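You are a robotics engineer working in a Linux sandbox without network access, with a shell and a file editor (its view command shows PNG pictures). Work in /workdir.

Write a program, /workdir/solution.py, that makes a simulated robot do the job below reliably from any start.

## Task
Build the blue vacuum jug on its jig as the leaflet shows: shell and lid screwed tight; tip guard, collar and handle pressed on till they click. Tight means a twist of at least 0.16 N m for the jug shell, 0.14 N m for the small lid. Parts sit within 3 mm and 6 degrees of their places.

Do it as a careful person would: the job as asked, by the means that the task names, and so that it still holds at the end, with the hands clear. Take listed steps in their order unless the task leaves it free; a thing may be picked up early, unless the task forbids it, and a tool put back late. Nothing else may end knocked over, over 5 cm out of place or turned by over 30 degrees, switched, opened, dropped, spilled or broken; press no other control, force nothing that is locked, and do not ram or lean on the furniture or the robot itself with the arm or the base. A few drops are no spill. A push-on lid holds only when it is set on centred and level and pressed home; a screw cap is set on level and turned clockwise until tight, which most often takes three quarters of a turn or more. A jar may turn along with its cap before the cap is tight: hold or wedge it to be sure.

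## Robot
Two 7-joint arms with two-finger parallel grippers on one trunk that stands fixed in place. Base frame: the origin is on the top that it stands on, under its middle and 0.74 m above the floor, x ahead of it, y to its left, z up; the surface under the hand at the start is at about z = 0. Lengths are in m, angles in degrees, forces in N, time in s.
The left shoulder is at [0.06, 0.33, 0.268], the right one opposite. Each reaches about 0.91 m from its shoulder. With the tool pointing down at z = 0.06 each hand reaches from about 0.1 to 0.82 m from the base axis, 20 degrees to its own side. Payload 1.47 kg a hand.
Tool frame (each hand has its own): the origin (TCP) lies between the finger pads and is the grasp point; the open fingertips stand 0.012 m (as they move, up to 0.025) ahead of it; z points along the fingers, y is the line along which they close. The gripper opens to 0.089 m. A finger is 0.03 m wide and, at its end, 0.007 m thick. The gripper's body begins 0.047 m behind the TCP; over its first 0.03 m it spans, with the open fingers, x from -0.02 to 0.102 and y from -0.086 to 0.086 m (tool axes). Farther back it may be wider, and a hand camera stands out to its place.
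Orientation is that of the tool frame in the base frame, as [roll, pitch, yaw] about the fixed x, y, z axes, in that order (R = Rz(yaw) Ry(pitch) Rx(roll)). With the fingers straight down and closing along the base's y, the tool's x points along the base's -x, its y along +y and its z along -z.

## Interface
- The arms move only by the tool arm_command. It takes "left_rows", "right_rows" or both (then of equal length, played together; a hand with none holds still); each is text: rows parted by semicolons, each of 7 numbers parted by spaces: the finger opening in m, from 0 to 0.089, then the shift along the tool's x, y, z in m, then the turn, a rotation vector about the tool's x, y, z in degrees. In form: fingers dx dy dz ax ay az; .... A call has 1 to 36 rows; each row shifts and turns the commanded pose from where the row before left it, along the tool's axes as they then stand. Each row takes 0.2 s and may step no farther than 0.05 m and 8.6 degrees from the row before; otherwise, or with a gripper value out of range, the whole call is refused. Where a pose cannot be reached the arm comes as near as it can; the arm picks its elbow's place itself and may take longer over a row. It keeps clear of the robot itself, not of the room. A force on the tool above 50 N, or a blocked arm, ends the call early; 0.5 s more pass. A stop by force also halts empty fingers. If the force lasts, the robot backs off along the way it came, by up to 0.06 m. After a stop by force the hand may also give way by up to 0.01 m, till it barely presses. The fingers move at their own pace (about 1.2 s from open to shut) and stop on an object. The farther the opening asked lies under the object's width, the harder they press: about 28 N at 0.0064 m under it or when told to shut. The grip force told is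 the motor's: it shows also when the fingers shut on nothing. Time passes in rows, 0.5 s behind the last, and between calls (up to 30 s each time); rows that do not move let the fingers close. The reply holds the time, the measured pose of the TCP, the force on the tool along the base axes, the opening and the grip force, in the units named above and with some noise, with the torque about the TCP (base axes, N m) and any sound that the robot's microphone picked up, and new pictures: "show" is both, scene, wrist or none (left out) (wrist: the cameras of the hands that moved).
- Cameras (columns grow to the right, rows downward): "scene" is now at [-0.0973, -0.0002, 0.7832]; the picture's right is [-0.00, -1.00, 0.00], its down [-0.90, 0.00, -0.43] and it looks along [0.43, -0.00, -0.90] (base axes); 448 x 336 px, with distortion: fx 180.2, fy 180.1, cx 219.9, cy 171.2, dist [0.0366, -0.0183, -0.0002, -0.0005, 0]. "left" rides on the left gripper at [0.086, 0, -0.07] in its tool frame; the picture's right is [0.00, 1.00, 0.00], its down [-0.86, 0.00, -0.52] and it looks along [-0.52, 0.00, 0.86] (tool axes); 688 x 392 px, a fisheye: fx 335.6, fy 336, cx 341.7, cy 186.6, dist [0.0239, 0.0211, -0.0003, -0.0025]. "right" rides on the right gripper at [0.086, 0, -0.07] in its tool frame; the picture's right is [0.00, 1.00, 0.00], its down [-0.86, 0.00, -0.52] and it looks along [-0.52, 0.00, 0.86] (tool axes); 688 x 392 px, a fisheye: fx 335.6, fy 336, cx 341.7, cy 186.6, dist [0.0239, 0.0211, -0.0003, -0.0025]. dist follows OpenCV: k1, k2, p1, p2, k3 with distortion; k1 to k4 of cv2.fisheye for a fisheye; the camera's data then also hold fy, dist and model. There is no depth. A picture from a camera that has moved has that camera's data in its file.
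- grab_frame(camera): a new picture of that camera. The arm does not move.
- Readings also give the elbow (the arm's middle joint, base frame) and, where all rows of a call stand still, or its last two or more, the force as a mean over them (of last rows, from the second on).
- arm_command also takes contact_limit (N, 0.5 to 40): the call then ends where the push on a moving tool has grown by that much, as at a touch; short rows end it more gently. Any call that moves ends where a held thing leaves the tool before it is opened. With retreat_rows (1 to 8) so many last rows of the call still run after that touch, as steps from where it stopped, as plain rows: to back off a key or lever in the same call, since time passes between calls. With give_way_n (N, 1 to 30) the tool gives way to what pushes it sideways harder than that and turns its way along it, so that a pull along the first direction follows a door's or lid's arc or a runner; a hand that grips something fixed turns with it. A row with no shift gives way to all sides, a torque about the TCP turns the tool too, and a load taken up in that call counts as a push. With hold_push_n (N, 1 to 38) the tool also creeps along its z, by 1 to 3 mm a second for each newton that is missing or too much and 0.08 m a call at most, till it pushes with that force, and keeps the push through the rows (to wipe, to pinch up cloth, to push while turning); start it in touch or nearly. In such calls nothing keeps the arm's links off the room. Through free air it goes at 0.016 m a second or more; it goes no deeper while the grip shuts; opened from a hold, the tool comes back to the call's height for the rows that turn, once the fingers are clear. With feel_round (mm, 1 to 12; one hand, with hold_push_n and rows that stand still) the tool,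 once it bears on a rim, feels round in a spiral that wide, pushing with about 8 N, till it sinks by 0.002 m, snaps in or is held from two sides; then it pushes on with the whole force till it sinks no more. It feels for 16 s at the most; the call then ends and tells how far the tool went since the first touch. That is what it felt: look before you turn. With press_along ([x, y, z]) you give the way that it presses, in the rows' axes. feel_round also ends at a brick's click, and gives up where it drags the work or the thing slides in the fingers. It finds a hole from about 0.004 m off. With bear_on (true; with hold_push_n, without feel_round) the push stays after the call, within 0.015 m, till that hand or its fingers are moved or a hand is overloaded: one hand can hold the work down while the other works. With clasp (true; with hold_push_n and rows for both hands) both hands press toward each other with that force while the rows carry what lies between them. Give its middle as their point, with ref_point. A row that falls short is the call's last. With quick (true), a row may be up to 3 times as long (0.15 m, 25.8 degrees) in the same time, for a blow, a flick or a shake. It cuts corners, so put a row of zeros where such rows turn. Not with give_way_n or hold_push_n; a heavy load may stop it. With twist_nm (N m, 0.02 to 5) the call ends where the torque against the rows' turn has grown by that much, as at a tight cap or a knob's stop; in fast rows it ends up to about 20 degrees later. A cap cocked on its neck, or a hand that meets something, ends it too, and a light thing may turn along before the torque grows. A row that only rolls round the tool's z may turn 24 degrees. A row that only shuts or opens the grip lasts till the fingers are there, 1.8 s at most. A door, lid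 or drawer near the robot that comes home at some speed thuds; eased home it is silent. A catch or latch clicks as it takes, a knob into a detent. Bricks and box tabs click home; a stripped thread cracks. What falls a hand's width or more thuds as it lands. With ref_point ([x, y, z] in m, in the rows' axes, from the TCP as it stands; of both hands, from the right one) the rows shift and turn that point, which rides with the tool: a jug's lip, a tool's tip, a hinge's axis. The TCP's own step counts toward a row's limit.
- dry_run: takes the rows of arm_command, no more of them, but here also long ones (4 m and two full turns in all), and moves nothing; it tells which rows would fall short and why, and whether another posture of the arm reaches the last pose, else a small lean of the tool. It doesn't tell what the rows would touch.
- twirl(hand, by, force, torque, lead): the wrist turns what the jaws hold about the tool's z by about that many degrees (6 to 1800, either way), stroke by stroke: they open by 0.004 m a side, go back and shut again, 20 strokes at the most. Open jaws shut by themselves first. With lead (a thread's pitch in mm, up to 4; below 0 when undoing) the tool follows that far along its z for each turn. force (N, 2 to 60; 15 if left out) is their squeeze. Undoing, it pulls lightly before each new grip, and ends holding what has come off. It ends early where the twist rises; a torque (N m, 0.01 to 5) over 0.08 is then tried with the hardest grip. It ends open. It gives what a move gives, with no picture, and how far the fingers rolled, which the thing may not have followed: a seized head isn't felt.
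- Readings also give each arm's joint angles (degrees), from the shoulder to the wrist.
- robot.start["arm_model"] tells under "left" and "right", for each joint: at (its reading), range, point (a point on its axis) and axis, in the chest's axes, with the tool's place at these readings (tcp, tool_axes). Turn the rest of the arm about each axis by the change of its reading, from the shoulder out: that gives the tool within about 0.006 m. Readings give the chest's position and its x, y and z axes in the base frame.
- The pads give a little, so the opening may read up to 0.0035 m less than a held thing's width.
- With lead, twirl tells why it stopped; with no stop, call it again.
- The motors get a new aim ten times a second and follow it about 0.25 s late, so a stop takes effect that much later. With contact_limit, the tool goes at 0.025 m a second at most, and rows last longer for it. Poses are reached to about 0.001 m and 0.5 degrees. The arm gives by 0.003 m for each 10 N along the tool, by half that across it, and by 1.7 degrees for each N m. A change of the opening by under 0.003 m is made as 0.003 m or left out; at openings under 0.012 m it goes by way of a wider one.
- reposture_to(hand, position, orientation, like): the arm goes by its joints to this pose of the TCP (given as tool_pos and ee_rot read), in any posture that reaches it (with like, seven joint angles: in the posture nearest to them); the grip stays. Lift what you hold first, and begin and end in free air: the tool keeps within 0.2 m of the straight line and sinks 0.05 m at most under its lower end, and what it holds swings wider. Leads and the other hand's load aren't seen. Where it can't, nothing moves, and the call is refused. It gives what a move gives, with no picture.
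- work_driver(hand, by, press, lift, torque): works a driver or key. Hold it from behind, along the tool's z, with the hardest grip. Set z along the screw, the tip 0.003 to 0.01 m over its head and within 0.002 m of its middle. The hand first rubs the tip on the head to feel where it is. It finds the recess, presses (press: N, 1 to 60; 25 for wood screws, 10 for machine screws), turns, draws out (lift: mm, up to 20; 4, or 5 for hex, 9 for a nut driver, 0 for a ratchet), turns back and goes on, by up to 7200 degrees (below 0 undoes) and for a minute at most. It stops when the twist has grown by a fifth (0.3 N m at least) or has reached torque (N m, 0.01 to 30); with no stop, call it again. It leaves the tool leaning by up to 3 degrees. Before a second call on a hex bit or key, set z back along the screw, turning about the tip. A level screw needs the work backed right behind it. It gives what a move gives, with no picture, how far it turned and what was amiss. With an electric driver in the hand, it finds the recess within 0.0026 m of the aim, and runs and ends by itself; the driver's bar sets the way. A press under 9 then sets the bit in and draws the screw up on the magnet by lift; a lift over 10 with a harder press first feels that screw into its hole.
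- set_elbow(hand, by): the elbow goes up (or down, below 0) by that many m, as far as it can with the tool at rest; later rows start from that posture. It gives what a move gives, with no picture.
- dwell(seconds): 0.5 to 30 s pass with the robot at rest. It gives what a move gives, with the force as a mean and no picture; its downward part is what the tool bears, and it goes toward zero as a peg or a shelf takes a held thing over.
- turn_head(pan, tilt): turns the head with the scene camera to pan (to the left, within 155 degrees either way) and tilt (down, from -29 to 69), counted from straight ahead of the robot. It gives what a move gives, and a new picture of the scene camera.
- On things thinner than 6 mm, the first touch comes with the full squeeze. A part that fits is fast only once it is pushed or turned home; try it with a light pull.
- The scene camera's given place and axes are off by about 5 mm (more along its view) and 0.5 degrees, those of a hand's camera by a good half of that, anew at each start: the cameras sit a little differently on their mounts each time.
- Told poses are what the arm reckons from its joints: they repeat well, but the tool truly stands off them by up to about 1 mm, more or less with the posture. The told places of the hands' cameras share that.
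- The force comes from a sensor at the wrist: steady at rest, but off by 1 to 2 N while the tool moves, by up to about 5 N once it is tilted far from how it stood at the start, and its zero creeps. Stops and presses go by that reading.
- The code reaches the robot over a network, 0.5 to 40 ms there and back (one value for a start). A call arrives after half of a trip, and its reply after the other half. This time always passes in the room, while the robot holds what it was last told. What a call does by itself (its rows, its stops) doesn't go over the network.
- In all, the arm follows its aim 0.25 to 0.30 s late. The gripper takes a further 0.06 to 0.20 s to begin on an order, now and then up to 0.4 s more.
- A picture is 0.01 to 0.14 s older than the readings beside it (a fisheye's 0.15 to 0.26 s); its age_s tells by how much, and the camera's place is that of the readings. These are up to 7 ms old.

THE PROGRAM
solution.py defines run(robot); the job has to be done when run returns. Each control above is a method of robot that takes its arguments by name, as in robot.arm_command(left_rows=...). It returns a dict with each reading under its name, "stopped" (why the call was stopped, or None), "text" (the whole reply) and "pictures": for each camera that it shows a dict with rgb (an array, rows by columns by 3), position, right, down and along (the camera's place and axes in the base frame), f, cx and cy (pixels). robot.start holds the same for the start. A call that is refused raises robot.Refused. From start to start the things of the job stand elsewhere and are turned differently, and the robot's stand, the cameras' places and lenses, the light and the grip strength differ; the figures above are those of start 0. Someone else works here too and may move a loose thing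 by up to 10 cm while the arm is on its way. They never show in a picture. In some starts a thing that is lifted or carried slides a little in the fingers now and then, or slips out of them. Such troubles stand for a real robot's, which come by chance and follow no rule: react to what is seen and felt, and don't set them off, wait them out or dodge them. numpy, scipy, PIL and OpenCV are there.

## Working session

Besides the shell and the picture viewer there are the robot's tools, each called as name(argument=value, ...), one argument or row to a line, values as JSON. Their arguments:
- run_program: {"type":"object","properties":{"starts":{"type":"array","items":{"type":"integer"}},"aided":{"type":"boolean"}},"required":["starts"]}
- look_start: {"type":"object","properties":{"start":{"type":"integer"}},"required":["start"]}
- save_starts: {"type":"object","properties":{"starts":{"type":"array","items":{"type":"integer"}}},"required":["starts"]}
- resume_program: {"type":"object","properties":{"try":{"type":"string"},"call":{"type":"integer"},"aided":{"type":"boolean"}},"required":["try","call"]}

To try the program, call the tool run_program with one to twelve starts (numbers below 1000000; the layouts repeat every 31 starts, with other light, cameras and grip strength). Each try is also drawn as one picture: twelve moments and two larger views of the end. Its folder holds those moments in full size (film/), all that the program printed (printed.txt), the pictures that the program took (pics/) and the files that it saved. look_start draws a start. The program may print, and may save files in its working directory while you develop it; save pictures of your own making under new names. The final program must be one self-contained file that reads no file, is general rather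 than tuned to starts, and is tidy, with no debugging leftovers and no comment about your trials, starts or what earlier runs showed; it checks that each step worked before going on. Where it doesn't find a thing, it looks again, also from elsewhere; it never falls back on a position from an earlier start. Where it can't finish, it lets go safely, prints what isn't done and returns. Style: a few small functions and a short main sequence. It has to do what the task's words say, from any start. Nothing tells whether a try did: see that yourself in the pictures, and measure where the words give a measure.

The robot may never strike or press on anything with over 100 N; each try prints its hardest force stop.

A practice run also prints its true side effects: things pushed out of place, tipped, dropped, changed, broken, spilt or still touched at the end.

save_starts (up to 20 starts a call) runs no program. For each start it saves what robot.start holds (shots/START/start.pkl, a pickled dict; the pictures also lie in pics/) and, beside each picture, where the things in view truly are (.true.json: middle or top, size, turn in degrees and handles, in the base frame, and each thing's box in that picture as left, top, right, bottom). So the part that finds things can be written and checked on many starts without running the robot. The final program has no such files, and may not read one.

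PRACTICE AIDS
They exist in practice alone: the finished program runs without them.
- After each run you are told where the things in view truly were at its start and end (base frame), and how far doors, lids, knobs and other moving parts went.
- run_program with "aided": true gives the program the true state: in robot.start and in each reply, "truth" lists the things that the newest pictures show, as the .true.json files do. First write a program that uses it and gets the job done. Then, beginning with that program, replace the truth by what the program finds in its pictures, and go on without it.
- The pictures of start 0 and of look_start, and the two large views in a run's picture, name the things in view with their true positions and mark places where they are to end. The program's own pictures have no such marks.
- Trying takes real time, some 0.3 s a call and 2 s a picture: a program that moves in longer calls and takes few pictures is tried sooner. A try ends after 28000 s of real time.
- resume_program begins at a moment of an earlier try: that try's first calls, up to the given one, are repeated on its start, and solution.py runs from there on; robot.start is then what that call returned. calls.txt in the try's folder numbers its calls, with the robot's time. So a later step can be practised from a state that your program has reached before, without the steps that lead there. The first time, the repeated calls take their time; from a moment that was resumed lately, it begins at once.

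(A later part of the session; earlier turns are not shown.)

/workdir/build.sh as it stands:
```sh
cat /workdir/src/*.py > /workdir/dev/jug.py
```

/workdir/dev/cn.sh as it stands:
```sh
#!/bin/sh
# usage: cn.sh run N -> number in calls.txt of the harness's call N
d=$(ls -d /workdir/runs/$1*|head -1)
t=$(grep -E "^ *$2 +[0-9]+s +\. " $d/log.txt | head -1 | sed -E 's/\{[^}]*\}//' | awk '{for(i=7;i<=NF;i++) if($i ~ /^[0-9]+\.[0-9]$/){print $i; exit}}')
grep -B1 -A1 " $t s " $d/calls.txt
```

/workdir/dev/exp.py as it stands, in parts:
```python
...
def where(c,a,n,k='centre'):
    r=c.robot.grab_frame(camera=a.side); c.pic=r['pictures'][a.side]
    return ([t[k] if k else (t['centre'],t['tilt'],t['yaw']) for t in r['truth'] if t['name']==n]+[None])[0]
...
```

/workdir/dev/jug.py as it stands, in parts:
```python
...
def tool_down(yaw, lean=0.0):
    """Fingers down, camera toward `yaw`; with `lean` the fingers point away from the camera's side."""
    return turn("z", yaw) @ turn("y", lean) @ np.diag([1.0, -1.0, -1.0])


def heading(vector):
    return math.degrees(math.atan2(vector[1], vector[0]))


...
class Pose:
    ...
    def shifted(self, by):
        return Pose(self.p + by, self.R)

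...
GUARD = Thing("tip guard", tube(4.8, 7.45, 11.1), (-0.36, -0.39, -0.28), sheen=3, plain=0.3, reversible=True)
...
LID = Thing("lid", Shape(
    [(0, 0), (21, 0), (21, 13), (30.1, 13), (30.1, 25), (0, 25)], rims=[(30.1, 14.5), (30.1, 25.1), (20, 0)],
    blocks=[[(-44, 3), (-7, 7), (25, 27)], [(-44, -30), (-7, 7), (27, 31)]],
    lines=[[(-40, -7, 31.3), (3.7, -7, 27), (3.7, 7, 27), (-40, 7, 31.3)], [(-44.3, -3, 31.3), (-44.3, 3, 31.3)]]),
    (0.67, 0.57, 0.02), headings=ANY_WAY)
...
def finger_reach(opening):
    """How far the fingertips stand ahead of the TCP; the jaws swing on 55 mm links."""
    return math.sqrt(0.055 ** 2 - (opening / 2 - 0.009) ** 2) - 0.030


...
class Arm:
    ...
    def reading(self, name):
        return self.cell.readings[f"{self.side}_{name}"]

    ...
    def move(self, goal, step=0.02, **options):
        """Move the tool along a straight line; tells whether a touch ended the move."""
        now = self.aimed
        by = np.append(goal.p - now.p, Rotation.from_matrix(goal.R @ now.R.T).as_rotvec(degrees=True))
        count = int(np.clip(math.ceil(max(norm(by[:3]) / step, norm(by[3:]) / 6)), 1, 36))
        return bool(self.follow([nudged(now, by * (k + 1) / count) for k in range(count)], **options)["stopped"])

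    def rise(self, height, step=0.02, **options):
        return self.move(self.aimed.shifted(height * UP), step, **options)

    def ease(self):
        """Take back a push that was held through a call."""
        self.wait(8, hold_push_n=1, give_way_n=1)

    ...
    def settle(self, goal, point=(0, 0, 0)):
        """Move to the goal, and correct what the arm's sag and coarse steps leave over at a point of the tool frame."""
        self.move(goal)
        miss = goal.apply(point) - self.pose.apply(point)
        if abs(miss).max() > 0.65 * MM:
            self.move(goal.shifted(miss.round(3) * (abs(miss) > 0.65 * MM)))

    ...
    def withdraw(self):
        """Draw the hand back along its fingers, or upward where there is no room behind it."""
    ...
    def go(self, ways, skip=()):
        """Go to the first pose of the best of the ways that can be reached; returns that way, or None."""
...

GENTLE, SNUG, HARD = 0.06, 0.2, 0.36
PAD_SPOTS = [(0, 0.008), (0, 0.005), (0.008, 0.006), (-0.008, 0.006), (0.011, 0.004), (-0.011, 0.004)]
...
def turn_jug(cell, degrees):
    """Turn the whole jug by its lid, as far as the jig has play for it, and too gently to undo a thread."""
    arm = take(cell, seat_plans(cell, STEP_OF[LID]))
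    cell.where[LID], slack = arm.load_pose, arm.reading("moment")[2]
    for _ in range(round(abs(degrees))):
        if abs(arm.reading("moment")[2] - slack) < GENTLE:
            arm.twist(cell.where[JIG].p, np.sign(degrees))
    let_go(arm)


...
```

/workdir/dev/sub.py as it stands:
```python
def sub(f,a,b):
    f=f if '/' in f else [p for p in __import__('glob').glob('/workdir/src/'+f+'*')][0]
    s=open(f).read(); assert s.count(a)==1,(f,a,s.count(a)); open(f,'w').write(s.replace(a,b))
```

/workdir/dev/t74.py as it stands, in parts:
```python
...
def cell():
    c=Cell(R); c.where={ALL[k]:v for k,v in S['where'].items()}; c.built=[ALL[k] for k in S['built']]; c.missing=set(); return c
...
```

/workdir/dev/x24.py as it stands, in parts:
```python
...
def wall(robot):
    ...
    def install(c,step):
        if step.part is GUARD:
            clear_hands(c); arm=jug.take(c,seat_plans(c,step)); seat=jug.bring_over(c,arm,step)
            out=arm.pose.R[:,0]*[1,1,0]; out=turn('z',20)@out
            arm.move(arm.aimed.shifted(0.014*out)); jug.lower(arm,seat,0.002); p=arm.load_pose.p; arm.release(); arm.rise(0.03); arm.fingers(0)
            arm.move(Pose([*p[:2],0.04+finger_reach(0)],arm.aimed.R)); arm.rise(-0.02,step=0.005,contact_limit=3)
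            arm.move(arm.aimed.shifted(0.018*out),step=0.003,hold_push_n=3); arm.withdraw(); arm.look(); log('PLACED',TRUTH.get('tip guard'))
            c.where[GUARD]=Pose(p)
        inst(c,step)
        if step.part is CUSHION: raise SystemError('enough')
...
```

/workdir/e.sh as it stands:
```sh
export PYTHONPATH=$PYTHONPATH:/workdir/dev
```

```bash
cd /workdir && cp dev/final_candidate3.py solution.py; awk '/handle_turn/{f=1} f' runs/096_start417/log.txt | grep -v " rep " | cut -c1-230 | head -120; grep -v "    \. " runs/097_start417/log.txt | cut -c1-250 | head -40
```

```text
674 1325s handle_turn 9.72 [0.65, 0.86, 0.7, 0.73] [289.5 164.5  66.5] t1.1 y-99.3 | err [ 0.5 -1.3 -1.1] truth t0 y-99.0
674 1325s PRINT the jug stands turned by 10 degrees
674 1326s take lid left lean 0 rest 0 0 cost 0.0 [ 45. -33.   0. 140.   0.  73.  -6.]
675 1328s    . arm l 2  1005.6 [0.2803, 0.1685, 0.2368] [179.8, 0.0, 78.9] q7 113.8 F [0.1, -0.5, 0.6] M [0.08, 0.01, 0.02] w 0.072 0.0 
678 1332s    . arm l 1 {'show': 'wrist'} 1010.1 [0.2793, 0.1112, 0.2707] [-179.8, 0.0, -50.6] q7 -6.1 F [0.3, -0.7, 0.5] M [0.11, 0.04, 0.02] w 0.072 0.1 
678 1333s close_look lid [0.18, 0.86] [279.9 109.5 172.3] t0.0 y-101.2 | err [-1.1 -7.5 -0.1] truth t0 y-101.0
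679 1335s    . arm l 2  1012.0 [0.2798, 0.1091, 0.2657] [-179.9, 0.1, -61.2] q7 -15.5 F [0.3, -0.7, 0.6] M [0.11, 0.04, 0.02] w 0.072 0.0 
680 1337s    . arm l 6 {'contact_limit': 8} 1014.7 [0.2795, 0.1094, 0.2132] [-179.8, 0.1, -61.1] q7 -15.5 F [0.2, -0.9, 0.4] M [0.14, 0.03, 0.02] w 0.072 0.1 
681 1337s    . arm l 1  1015.4 [0.2793, 0.1093, 0.2094] [-179.9, 0.1, -61.1] q7 -15.5 F [0.1, -0.7, 0.5] M [0.11, 0.0, 0.03] w 0.072 0.2 
682 1338s    . arm l 1  1016.2 [0.2794, 0.1091, 0.2108] [-179.8, 0.0, -61.1] q7 -15.5 F [0.0, -0.6, 0.5] M [0.1, 0.0, 0.03] w 0.072 0.1 
683 1339s    . arm l 1 {'show': 'wrist'} 1016.9 [0.2794, 0.1092, 0.2107] [-179.8, 0.1, -61.1] q7 -15.5 F [0.2, -0.8, 0.5] M [0.13, 0.03, 0.02] w 0.072 0.1 
683 1339s close_look lid [0.5, 0.56] [279.5 109.4 172.3] t0.0 y-101.2 | err [-1.5 -7.6 -0.1] truth t0 y-101.0
684 1340s    . arm l 1  1017.8 [0.2794, 0.1092, 0.2107] [-179.8, 0.1, -61.1] q7 -15.5 F [0.1, -0.8, 0.6] M [0.13, 0.02, 0.02] w 0.072 0.0 
685 1346s    . arm l 2  1019.6 [0.2799, 0.1092, 0.2109] [-179.8, 0.0, -61.1] q7 -15.6 F [0.6, 0.2, 3.1] M [0.12, 0.05, 0.03] w 0.0591 16.4 
686 1350s    . arm l 1 {'show': 'wrist'} 1020.4 [0.2799, 0.1093, 0.2109] [-179.8, 0.0, -61.1] q7 -15.6 F [0.6, 0.2, 3.1] M [0.11, 0.03, 0.03] w 0.0591 16.7 
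687 1354s    . arm l 1  1021.1 [0.2801, 0.1093, 0.2109] [-179.9, 0.0, -60.5] q7 -15.1 F [0.4, 0.6, 3.3] M [0.07, 0.07, -0.05] w 0.0591 17.1 
688 1357s    . arm l 2  1022.5 [0.2798, 0.1094, 0.2103] [-179.9, 0.0, -60.0] q7 -14.7 F [0.1, -0.6, 0.5] M [0.1, 0.0, 0.02] w 0.0681 0.0 
689 1358s    . arm l 3  1023.6 [0.2794, 0.1096, 0.2217] [-179.9, 0.0, -60.0] q7 -14.7 F [0.3, -0.6, 0.6] M [0.08, 0.04, 0.02] w 0.0681 0.1 
690 1359s    . arm l 3  1024.8 [0.2795, 0.1092, 0.2673] [-179.9, 0.0, -60.0] q7 -14.8 F [0.3, -0.8, 0.4] M [0.13, 0.04, 0.02] w 0.0681 0.0 
695 1365s    . arm l 2  1032.6 [0.3055, 0.182, 0.2326] [-180.0, -15.0, -151.1] q7 -132.7 F [0.7, -0.5, 1.2] M [0.1, 0.06, -0.01] w 0.0888 0.0 
696 1366s    . arm l 1 {'show': 'wrist'} 1033.4 [0.3055, 0.182, 0.2325] [-180.0, -15.0, -151.1] q7 -132.7 F [0.7, -0.4, 1.0] M [0.08, 0.06, -0.01] w 0.0888 0.0 
699 1371s    . arm l 1 {'show': 'wrist'} 1037.8 [0.2804, 0.1688, 0.2366] [179.9, 0.0, -61.2] q7 -25.4 F [0.1, -0.7, 0.5] M [0.11, 0.02, 0.02] w 0.0888 0.1 
701 1373s    . arm l 1 {'show': 'wrist'} 1040.3 [0.2799, 0.1684, 0.2373] [179.9, 0.0, -11.1] q7 24.3 F [0.1, -0.8, 0.6] M [0.12, 0.01, 0.01] w 0.0888 0.1 
704 1377s    . arm l 1 {'show': 'wrist'} 1044.3 [0.2802, 0.1686, 0.237] [179.9, 0.0, 78.9] q7 113.1 F [-0.1, -1.0, 0.7] M [0.16, -0.01, 0.02] w 0.0888 0.0 
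704 1379s handle_turn 8.84 [0.59, 0.88, 0.74, 0.58] [288.7 164.5  67. ] t1.0 y-98.2 | err [ 0.6 -1.5 -0.5] truth t0 y-98.0
704 1379s PRINT the jug stands turned by 9 degrees
704 1380s take lid left lean 0 rest 0 0 cost 0.0 [ 45. -33.   0. 140.  -0.  73. -16.]
705 1383s    . arm l 2  1048.3 [0.2802, 0.1686, 0.2369] [179.9, 0.0, 78.9] q7 113.1 F [-0.1, -1.0, 0.6] M [0.16, -0.03, 0.02] w 0.072 0.0 
708 1387s    . arm l 1 {'show': 'wrist'} 1053.1 [0.2793, 0.1092, 0.2705] [-179.8, 0.1, -61.0] q7 -15.6 F [0.0, -0.9, 0.4] M [0.13, 0.0, 0.02] w 0.072 0.1 
708 1388s close_look lid [0.77, 0.84] [279.7 109.8 172.3] t0.2 y-100.2 | err [-1.3 -7.3 -0. ] truth t0 y-100.0
709 1389s    . arm l 1  1054.8 [0.2794, 0.1094, 0.2654] [-179.8, 0.1, -60.2] q7 -14.9 F [0.4, -0.7, 0.8] M [0.11, 0.06, 0.02] w 0.072 0.1 
710 1391s    . arm l 6 {'contact_limit': 8} 1057.4 [0.2799, 0.1095, 0.213] [-179.8, 0.1, -60.2] q7 -15.1 F [0.0, -0.8, 0.7] M [0.13, 0.0, 0.03] w 0.072 0.2 
711 1391s    . arm l 1  1058.2 [0.2797, 0.1098, 0.2105] [-179.8, 0.1, -60.2] q7 -15.1 F [-0.1, -0.7, 0.6] M [0.11, -0.02, 0.01] w 0.072 0.0 
712 1393s    . arm l 1 {'show': 'wrist'} 1058.9 [0.2796, 0.1098, 0.2104] [-179.8, 0.1, -60.2] q7 -15.1 F [0.0, -0.7, 0.7] M [0.11, -0.01, 0.02] w 0.072 0.2 
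712 1393s close_look lid [0.48, 0.55] [279.4 109.7 172.3] t0.2 y-100.2 | err [-1.6 -7.3 -0. ] truth t0 y-100.0
713 1393s    . arm l 1  1059.8 [0.2796, 0.1098, 0.2104] [-179.8, 0.1, -60.2] q7 -15.1 F [0.0, -0.7, 0.7] M [0.11, 0.0, 0.01] w 0.072 0.1 
714 1398s    . arm l 2  1061.8 [0.2795, 0.1098, 0.2106] [-179.8, 0.0, -60.2] q7 -15.0 F [1.1, -0.1, 3.2] M [0.13, -0.05, 0.02] w 0.0591 16.9 
715 1402s    . arm l 1 {'show': 'wrist'} 1062.5 [0.2795, 0.1098, 0.2106] [-179.8, 0.0, -60.2] q7 -15.0 F [1.2, -0.2, 3.5] M [0.15, -0.04, 0.01] w 0.0591 17.0 
716 1404s    . arm l 1  1063.3 [0.2796, 0.1098, 0.2106] [-179.8, 0.0, -59.3] q7 -14.2 F [0.8, 0.0, 3.7] M [0.13, 0.04, -0.06] w 0.0591 16.6 
717 1407s    . arm l 2  1064.7 [0.2794, 0.11, 0.2101] [-179.8, 0.0, -59.3] q7 -14.2 F [0.1, -0.7, 0.8] M [0.11, 0.01, 0.02] w 0.0681 0.1 
718 1408s    . arm l 3  1065.8 [0.2795, 0.1096, 0.2213] [-179.8, 0.0, -59.3] q7 -14.3 F [-0.3, -0.8, 0.5] M [0.13, -0.05, 0.01] w 0.0681 0.0 
719 1408s    . arm l 3  1067.0 [0.2791, 0.11, 0.2673] [-179.8, 0.0, -59.3] q7 -14.4 F [0.1, -0.6, 0.4] M [0.12, 0.01, 0.02] w 0.0681 0.1 
724 1413s    . arm l 2  1074.9 [0.3056, 0.1823, 0.2329] [179.9, -15.0, -151.2] q7 -132.7 F [0.6, -0.4, 1.0] M [0.1, 0.04, -0.01] w 0.0888 0.0 
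725 1414s    . arm l 1 {'show': 'wrist'} 1075.7 [0.3056, 0.1823, 0.2329] [179.9, -15.0, -151.2] q7 -132.7 F [0.7, -0.4, 1.0] M [0.09, 0.05, -0.01] w 0.0888 0.0 
728 1418s    . arm l 1 {'show': 'wrist'} 1080.1 [0.2803, 0.1679, 0.2371] [-179.9, -0.1, -61.5] q7 -25.5 F [0.3, -0.7, 0.5] M [0.12, 0.04, 0.02] w 0.0888 0.1 
730 1421s    . arm l 1 {'show': 'wrist'} 1082.6 [0.28, 0.1683, 0.2367] [-179.9, 0.0, -11.2] q7 23.9 F [0.1, -0.9, 0.7] M [0.14, 0.01, 0.02] w 0.0888 0.1 
733 1424s    . arm l 1 {'show': 'wrist'} 1086.6 [0.28, 0.1683, 0.2366] [180.0, 0.0, 78.7] q7 113.6 F [-0.2, -0.4, 0.7] M [0.07, -0.02, 0.02] w 0.0888 0.0 
733 1426s handle_turn 7.84 [0.77, 0.75, 0.85, 0.5] [287.8 164.8  66.5] t1.0 y-97.6 | err [-0.3 -1.  -1. ] truth t0 y-98.0
733 1426s PRINT the jug stands turned by 8 degrees
733 1427s take lid left lean 0 rest 0 0 cost 0.0 [ 45. -33.   0. 140.  -0.  73. -15.]
734 1429s    . arm l 2  1090.5 [0.28, 0.1683, 0.2366] [180.0, 0.0, 78.7] q7 113.6 F [0.0, -0.4, 0.4] M [0.06, 0.01, 0.02] w 0.072 0.1 
737 1434s    . arm l 1 {'show': 'wrist'} 1095.3 [0.2796, 0.1094, 0.2703] [-179.8, 0.1, -60.2] q7 -14.9 F [-0.1, -0.7, 0.6] M [0.11, -0.02, 0.02] w 0.072 0.1 
737 1435s close_look lid [0.77, 0.82] [279.8 109.6 172.3] t0.2 y-99.5 | err [-1.2 -7.4 -0. ] truth t0 y-99.0
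738 1436s    . arm l 1  1097.0 [0.2795, 0.1094, 0.265] [-179.8, 0.1, -59.7] q7 -14.4 F [0.1, -0.5, 0.1] M [0.09, 0.0, 0.03] w 0.072 0.0 
739 1438s    . arm l 6 {'contact_limit': 8} 1099.6 [0.2801, 0.1094, 0.2131] [-179.8, 0.1, -59.7] q7 -14.6 F [0.0, -0.9, 0.8] M [0.12, -0.02, 0.03] w 0.072 0.1 
740 1439s    . arm l 1  1100.3 [0.2798, 0.1095, 0.2098] [-179.8, 0.1, -59.7] q7 -14.6 F [0.0, -0.9, 0.7] M [0.14, -0.01, 0.03] w 0.072 0.1 
741 1440s    . arm l 1 {'show': 'wrist'} 1101.1 [0.2798, 0.1094, 0.21] [-179.8, 0.1, -59.7] q7 -14.6 F [0.0, -1.0, 0.6] M [0.16, -0.02, 0.03] w 0.072 0.1 
741 1440s close_look lid [0.46, 0.63] [279.3 109.5 172.3] t0.2 y-99.5 | err [-1.8 -7.5 -0. ] truth t0 y-99.0
742 1441s    . arm l 1  1101.9 [0.279, 0.1091, 0.2098] [-179.8, 0.1, -59.7] q7 -14.5 F [-0.1, -0.9, 0.6] M [0.13, -0.03, 0.02] w 0.072 0.1 
743 1447s    . arm l 2  1104.0 [0.2794, 0.1093, 0.2101] [-179.8, 0.1, -59.7] q7 -14.5 F [0.3, -0.6, 0.7] M [0.14, -0.02, 0.02] w 0.0591 16.8 
744 1450s    . arm l 1 {'show': 'wrist'} 1104.7 [0.2794, 0.1093, 0.2101] [-179.8, 0.1, -59.7] q7 -14.5 F [0.3, -0.6, 0.7] M [0.14, -0.02, 0.02] w 0.0591 16.8 
745 1454s    . arm l 1  1105.5 [0.2795, 0.1094, 0.2101] [-179.8, 0.1, -58.7] q7 -13.7 F [0.4, -0.6, 0.6] M [0.14, 0.01, -0.01] w 0.0591 16.3 
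746 1457s    . arm l 1  1106.2 [0.2795, 0.1094, 0.21] [-179.9, 0.1, -57.6] q7 -12.7 F [0.5, -0.3, 0.6] M [0.11, 0.05, -0.02] w 0.0591 16.8 
747 1461s    . arm l 1  1107.0 [0.2795, 0.1095, 0.21] [-179.9, 0.1, -56.6] q7 -11.9 F [0.0, -0.3, 0.6] M [0.12, -0.01, -0.01] w 0.0591 16.5 
748 1464s    . arm l 1  1107.7 [0.2795, 0.1095, 0.21] [-179.9, 0.1, -55.7] q7 -11.1 F [0.3, -0.6, 0.5] M [0.15, -0.02, -0.03] w 0.0591 16.6 
749 1467s    . arm l 1  1108.5 [0.2797, 0.1095, 0.21] [-179.9, 0.1, -54.7] q7 -10.2 F [0.4, -0.6, 0.3] M [0.14, -0.03, -0.03] w 0.0591 16.6 
750 1471s    . arm l 1  1109.2 [0.2798, 0.1095, 0.21] [-179.9, 0.1, -53.8] q7 -9.4 F [0.7, -0.8, 0.7] M [0.17, 0.01, -0.04] w 0.0591 16.6 
751 1474s    . arm l 2  1110.5 [0.2787, 0.1095, 0.2102] [-179.9, 0.1, -53.3] q7 -8.9 F [0.1, -1.1, 0.6] M [0.16, 0.01, 0.02] w 0.0681 0.1 
752 1476s    . arm l 3  1111.8 [0.2792, 0.109, 0.2216] [-179.9, 0.0, -53.4] q7 -8.9 F [0.0, -0.8, 0.5] M [0.13, -0.02, 0.02] w 0.0681 0.0 
753 1477s    . arm l 3  1113.0 [0.279, 0.1093, 0.2669] [-179.9, 0.0, -53.3] q7 -9.0 F [-0.2, -1.0, 0.5] M [0.15, -0.04, 0.02] w 0.0681 0.0 
757 1483s    . arm l 2  1120.0 [0.3055, 0.1827, 0.2325] [-179.9, -15.0, -151.4] q7 -132.9 F [0.2, -0.4, 1.0] M [0.08, -0.01, 0.0] w 0.0888 0.1 
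758 1484s    . arm l 1 {'show': 'wrist'} 1120.8 [0.3055, 0.1827, 0.2325] [-179.9, -15.0, -151.4] q7 -132.9 F [0.3, -0.5, 1.2] M [0.1, 0.0, -0.01] w 0.0888 0.0 
761 1488s    . arm l 1 {'show': 'wrist'} 1125.2 [0.2805, 0.1686, 0.2368] [179.8, -0.1, -61.4] q7 -25.7 F [-0.1, -0.9, 0.6] M [0.13, -0.02, 0.02] w 0.0888 0.0 
763 1491s    . arm l 1 {'show': 'wrist'} 1127.7 [0.2803, 0.1681, 0.2365] [179.8, -0.1, -11.2] q7 24.3 F [0.0, -0.7, 0.6] M [0.1, 0.0, 0.02] w 0.0888 0.0 
766 1495s    . arm l 1 {'show': 'wrist'} 1131.8 [0.2803, 0.1682, 0.2368] [179.8, 0.0, 78.7] q7 113.6 F [-0.2, -0.7, 0.2] M [0.11, -0.04, 0.03] w 0.0888 0.0 
766 1497s handle_turn 1.70 [0.79, 0.79, 0.93, 0.45] [282.2 164.9  66.7] t1.2 y-90.8 | err [ 0.8 -1.8 -0.8] truth t0 y-92.0
768 1502s PRINT the jug is built
768 1502s END
206  283s take tip guard right lean 0 rest 0 0 cost 0.0 [56. 52.  0. 63. -0. 65. -4.]
210  290s close_look tip guard [0.26, 0.97] [441.6 234.8   0. ] t0.0 y0.0 | err [-0.4  1.8 -0.4] truth t0 y-170.0
214  293s close_look tip guard [0.3, 0.64] [441.2 233.8   0. ] t0.0 y0.0 | err [-0.8  0.8 -0.4] truth t0 y-170.0
224  309s refit tip guard [0.68, 0.73, 0.73] moved [-0. -0. -0.] [ 0. -0.  0.] | err [ 0.1  0.6 -0.1] truth t0 y-170.0
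224  309s line_up [0.76] [279.5 111.6  22.5] t0.0 y-0.5 shift [-0.2  0.2  0. ]
227  314s lower -0.3
236  326s PLACED {'name': 'tip guard', 'centre': [0.282, 0.128, 0.028], 'size': [0.015, 0.015, 0.011], 'yaw': -167.0, 'tilt': 0, 'foot_top_z': [0.022, 0.033]}
236  326s === STEP tip guard
250  349s scan tip guard at [0.28 0.11 0.04] h0.04 [0.66, 0.55, 0.37, 0.32] [281.7 128.4  21.8] t3.4 y114.0 | err [-0.1  0.1 -0.6] truth t0 y-167.0
263  373s scan tip guard at [0.28 0.13 0.02] h0.015 [0.68, 0.67, 0.67, 0.67] [281.6 128.1  21.4] t1.8 y49.7 | err [-0.3 -0.  -1. ] truth t0 y-167.0
266  379s recover tip guard [281.7 128.   21.4] t0.0 y-53.0
266  385s PRINT moving the tip guard to a free place
266  385s take tip guard left lean 35 rest 0 0 cost 1.2 [ 60.   7.   0. 131. -19.  73. -22.]
270  395s close_look tip guard [0.71, 0.86] [281.5 128.6  21.4] t0.0 y-53.0 | err [-0.5  0.6 -1. ] truth t0 y-167.0
274  399s close_look tip guard [0.36, 0.75] [281.7 130.3  21.4] t0.0 y-53.0 | err [-0.3  2.3 -1. ] truth t0 y-167.0
283  415s refit tip guard [0.57, 0.71, 0.69] moved [0.  0.2 0.2] [-0.  0.  0.] | err [-2.3  0.5 -0.7] truth t0 y-85.0
286  421s lower -0.8
289  424s restage tip guard True [280.  311.4   0. ] t0.0 y30.0
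290  428s take tip guard left lean 0 rest 0 0 cost 0.0 [ 27. -44. -30. 175. -28.  49.   4.]
294  435s close_look tip guard [0.39, 0.94] [283.1 310.3   0. ] t0.0 y30.0 | err [ 0.1 -0.7 -0.5] truth t0 y-85.0
299  440s close_look tip guard [0.33, 0.7] [281.8 310.2   0. ] t0.0 y30.0 | err [-1.2 -0.8 -0.5] truth t0 y-85.0
309  456s refit tip guard [0.29, 0.65, 0.65] moved [-0.1 -0.3 -0.5] [-0. -0. -0.] | err [0.1 0.6 0. ] truth t0 y-116.0
309  456s line_up [0.79] [279.6 109.7  22.5] t0.0 y-0.5 shift [-0.1 -1.7  0. ]
311  460s lower 0.8
332  482s inspect tip guard True [0.96] [-0.2  0.4 -1.9] t3.6 y0.1 | err [-0.4  0.9 -1.8] truth t0 y-123.0
334  484s === STEP cushion
334  487s take cushion left lean 0 rest 0 0 cost 0.0 [-86. -42.  30. 174.  27.  47.  -2.]
338  492s close_look cushion [0.26, 0.95] [161.2 530.2   0. ] t0.0 y-30.0 | err [ 1.2 -0.8 -0.2] truth t0 y5.0
342  496s close_look cushion [0.8, 0.83] [161.4 530.2   0. ] t0.0 y-30.0 | err [ 1.4 -0.8 -0.2] truth t0 y5.0
355  513s refit cushion [0.73, 0.74, 0.74] moved [-0.  0. -0.] [-0. -0. -0.] | err [-0.4  0.1  0. ] truth t0 y-115.0
355  513s line_up [0.73] [280.1 108.9  22. ] t0.0 y-150.5 shift [ 0.4 -2.5  0. ]
357  516s lower 0.5
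359  533s lower -0.2
372  555s inspect cushion True [0.91] [-0.1 -0.5 -0.8] t1.3 y0.1 | err [-0.   0.3 -0.9] truth t0 y-117.0
374  557s Traceback (most recent call last):
  File "/workdir/dev/harness.py", line 103, in go
    try: jug.run(robot)
         ~~~~~~~^^^^^^^
  File "/workdir/dev/jug.py", line 2192, in run
    install(cell, step)
```

```bash
cd /workdir && . ./e.sh && cat > /tmp/ed3.py <<'EOF'
from sub import sub
sub('6','GENTLE, SNUG, HARD = 0.06,','GENTLE, SNUG, HARD = 0.11,')
sub('7','''    cell.where[LID], slack = arm.load_pose, arm.reading("moment")[2]
    for _ in range(round(abs(degrees))):
''','''    cell.where[LID] = arm.load_pose
    arm.ease()
    slack = arm.reading("moment")[2]
    for _ in range(int(abs(degrees))):
''')
sub('/workdir/dev/x24.py','''            arm.move(Pose([*p[:2],0.04+finger_reach(0)],arm.aimed.R)); arm.rise(-0.02,step=0.005,contact_limit=3)
            arm.move(arm.aimed.shifted(0.018*out),step=0.003,hold_push_n=3); arm.withdraw()''','''            c.where[GUARD]=Pose(p); q=seat.p-0.005*out
            w=arm.go([[Pose([*q[:2],z+finger_reach(0)],tool_down(heading(out)+s)) for z in (0.08,0.045)] for s in (90,-90)]); arm.settle(w[1]); arm.rise(-0.0205,step=0.005,contact_limit=3)
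            arm.move(arm.aimed.shifted(0.022*out),step=0.002,contact_limit=2); arm.move(arm.aimed.shifted(-0.004*out)); arm.withdraw()''')
EOF
python /tmp/ed3.py && sh build.sh && cp dev/x24.py solution.py; ls runs/096_start417; sh dev/cn.sh 096 646;  grep -n "state\|=== STEP lid" runs/096_start417/log.txt | head
```

```text
calls.txt
film
film.png
log.txt
looks
pics
printed.txt
solution.py
state_474.pkl
state_519.pkl
state_570.pkl
state_601.pkl
state_662.pkl
672 966.6 s arm_command
673 967.3 s arm_command
674 968.0 s arm_command
153:601 1094s === STEP lid
```

resume_program(
  try="091_start417",
  call=214,
  aided=true,
)

```text
start 417: the program ran to its end; ended at 572 s after 156 calls; force stops 1, the hardest at 50 N; side effects: none; picture: runs/098_start417/film.png
truly, at the start (base frame, m): small base cap middle [0.325, 0.287, 0.01], turned -95.0 degrees; rubber cushion middle [0.165, 0.473, 0.006], turned 32.0 degrees; glass liner middle [0.414, 0.488, 0.068], turned -117.0 degrees; neck gasket middle [0.291, 0.561, 0.006], turned 89.0 degrees; trim ring middle [0.347, -0.375, 0.002], turned 138.0 degrees; short strainer middle [0.168, 0.203, 0.021], turned -24.0 degrees; tip guard middle [0.442, 0.233, 0.006], turned -170.0 degrees; jug shell middle [0.418, 0.104, 0.043], turned 28.0 degrees; spout collar middle [0.303, -0.059, 0.018], turned -126.0 degrees; jug handle middle [0.415, -0.151, 0.064], turned 90.0 degrees; small lid middle [0.12, -0.205, 0.016], turned 28.0 degrees; leaflet middle [0.584, 0.11, 0.133], turned -90.0 degrees
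truly, at the end (base frame, m): small base cap middle [0.28, 0.11, 0.022], turned -150.0 degrees; rubber cushion middle [0.279, 0.11, 0.028], turned -119.0 degrees; glass liner middle [0.414, 0.488, 0.068], turned -117.0 degrees; neck gasket middle [0.291, 0.561, 0.006], turned 89.0 degrees; trim ring middle [0.347, -0.375, 0.002], turned 138.0 degrees; short strainer middle [0.168, 0.203, 0.021], turned -24.0 degrees; tip guard middle [0.28, 0.11, 0.028], turned 165.0 degrees; jug shell middle [0.481, -0.309, 0.068], turned 130.0 degrees; spout collar middle [0.303, -0.059, 0.018], turned -126.0 degrees; jug handle middle [0.415, -0.151, 0.064], turned 90.0 degrees; small lid middle [0.155, -0.012, 0.016], turned 30.0 degrees; leaflet middle [0.584, 0.11, 0.133], turned -90.0 degrees
EXC SystemError('enough')
```

resume_program(
  try="091_start417",
  call=494,
  aided=true,
)

```text
start 417: the program ran to its end; ended at 1219 s after 342 calls; force stops 0; side effects: none; picture: runs/099_start417/film.png
truly, at the start (base frame, m): small base cap middle [0.325, 0.287, 0.01], turned -95.0 degrees; rubber cushion middle [0.165, 0.473, 0.006], turned 32.0 degrees; glass liner middle [0.414, 0.488, 0.068], turned -117.0 degrees; neck gasket middle [0.291, 0.561, 0.006], turned 89.0 degrees; trim ring middle [0.347, -0.375, 0.002], turned 138.0 degrees; short strainer middle [0.168, 0.203, 0.021], turned -24.0 degrees; tip guard middle [0.442, 0.233, 0.006], turned -170.0 degrees; jug shell middle [0.418, 0.104, 0.043], turned 28.0 degrees; spout collar middle [0.303, -0.059, 0.018], turned -126.0 degrees; jug handle middle [0.415, -0.151, 0.064], turned 90.0 degrees; small lid middle [0.12, -0.205, 0.016], turned 28.0 degrees; leaflet middle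 [0.584, 0.11, 0.133], turned -90.0 degrees
truly, at the end (base frame, m): small base cap middle [0.28, 0.11, 0.022], turned -149.0 degrees; trim ring middle [0.279, 0.11, 0.146], turned -158.0 degrees; jug shell middle [0.28, 0.11, 0.092], turned 40.0 degrees; spout collar middle [0.28, 0.111, 0.167], turned -90.0 degrees; jug handle middle [0.28, 0.168, 0.132], turned -90.0 degrees; small lid middle [0.281, 0.117, 0.188], turned -96.0 degrees; leaflet middle [0.584, 0.11, 0.133], turned -90.0 degrees
collar: the right hand did not get there (stopped in row 1 (right hand): the held thing left the tool; the commanded pose is now the measured one)
the jug stands turned by 7 degrees
jug: it is not where it was
the jug stands turned by 8 degrees
the jug is built
```

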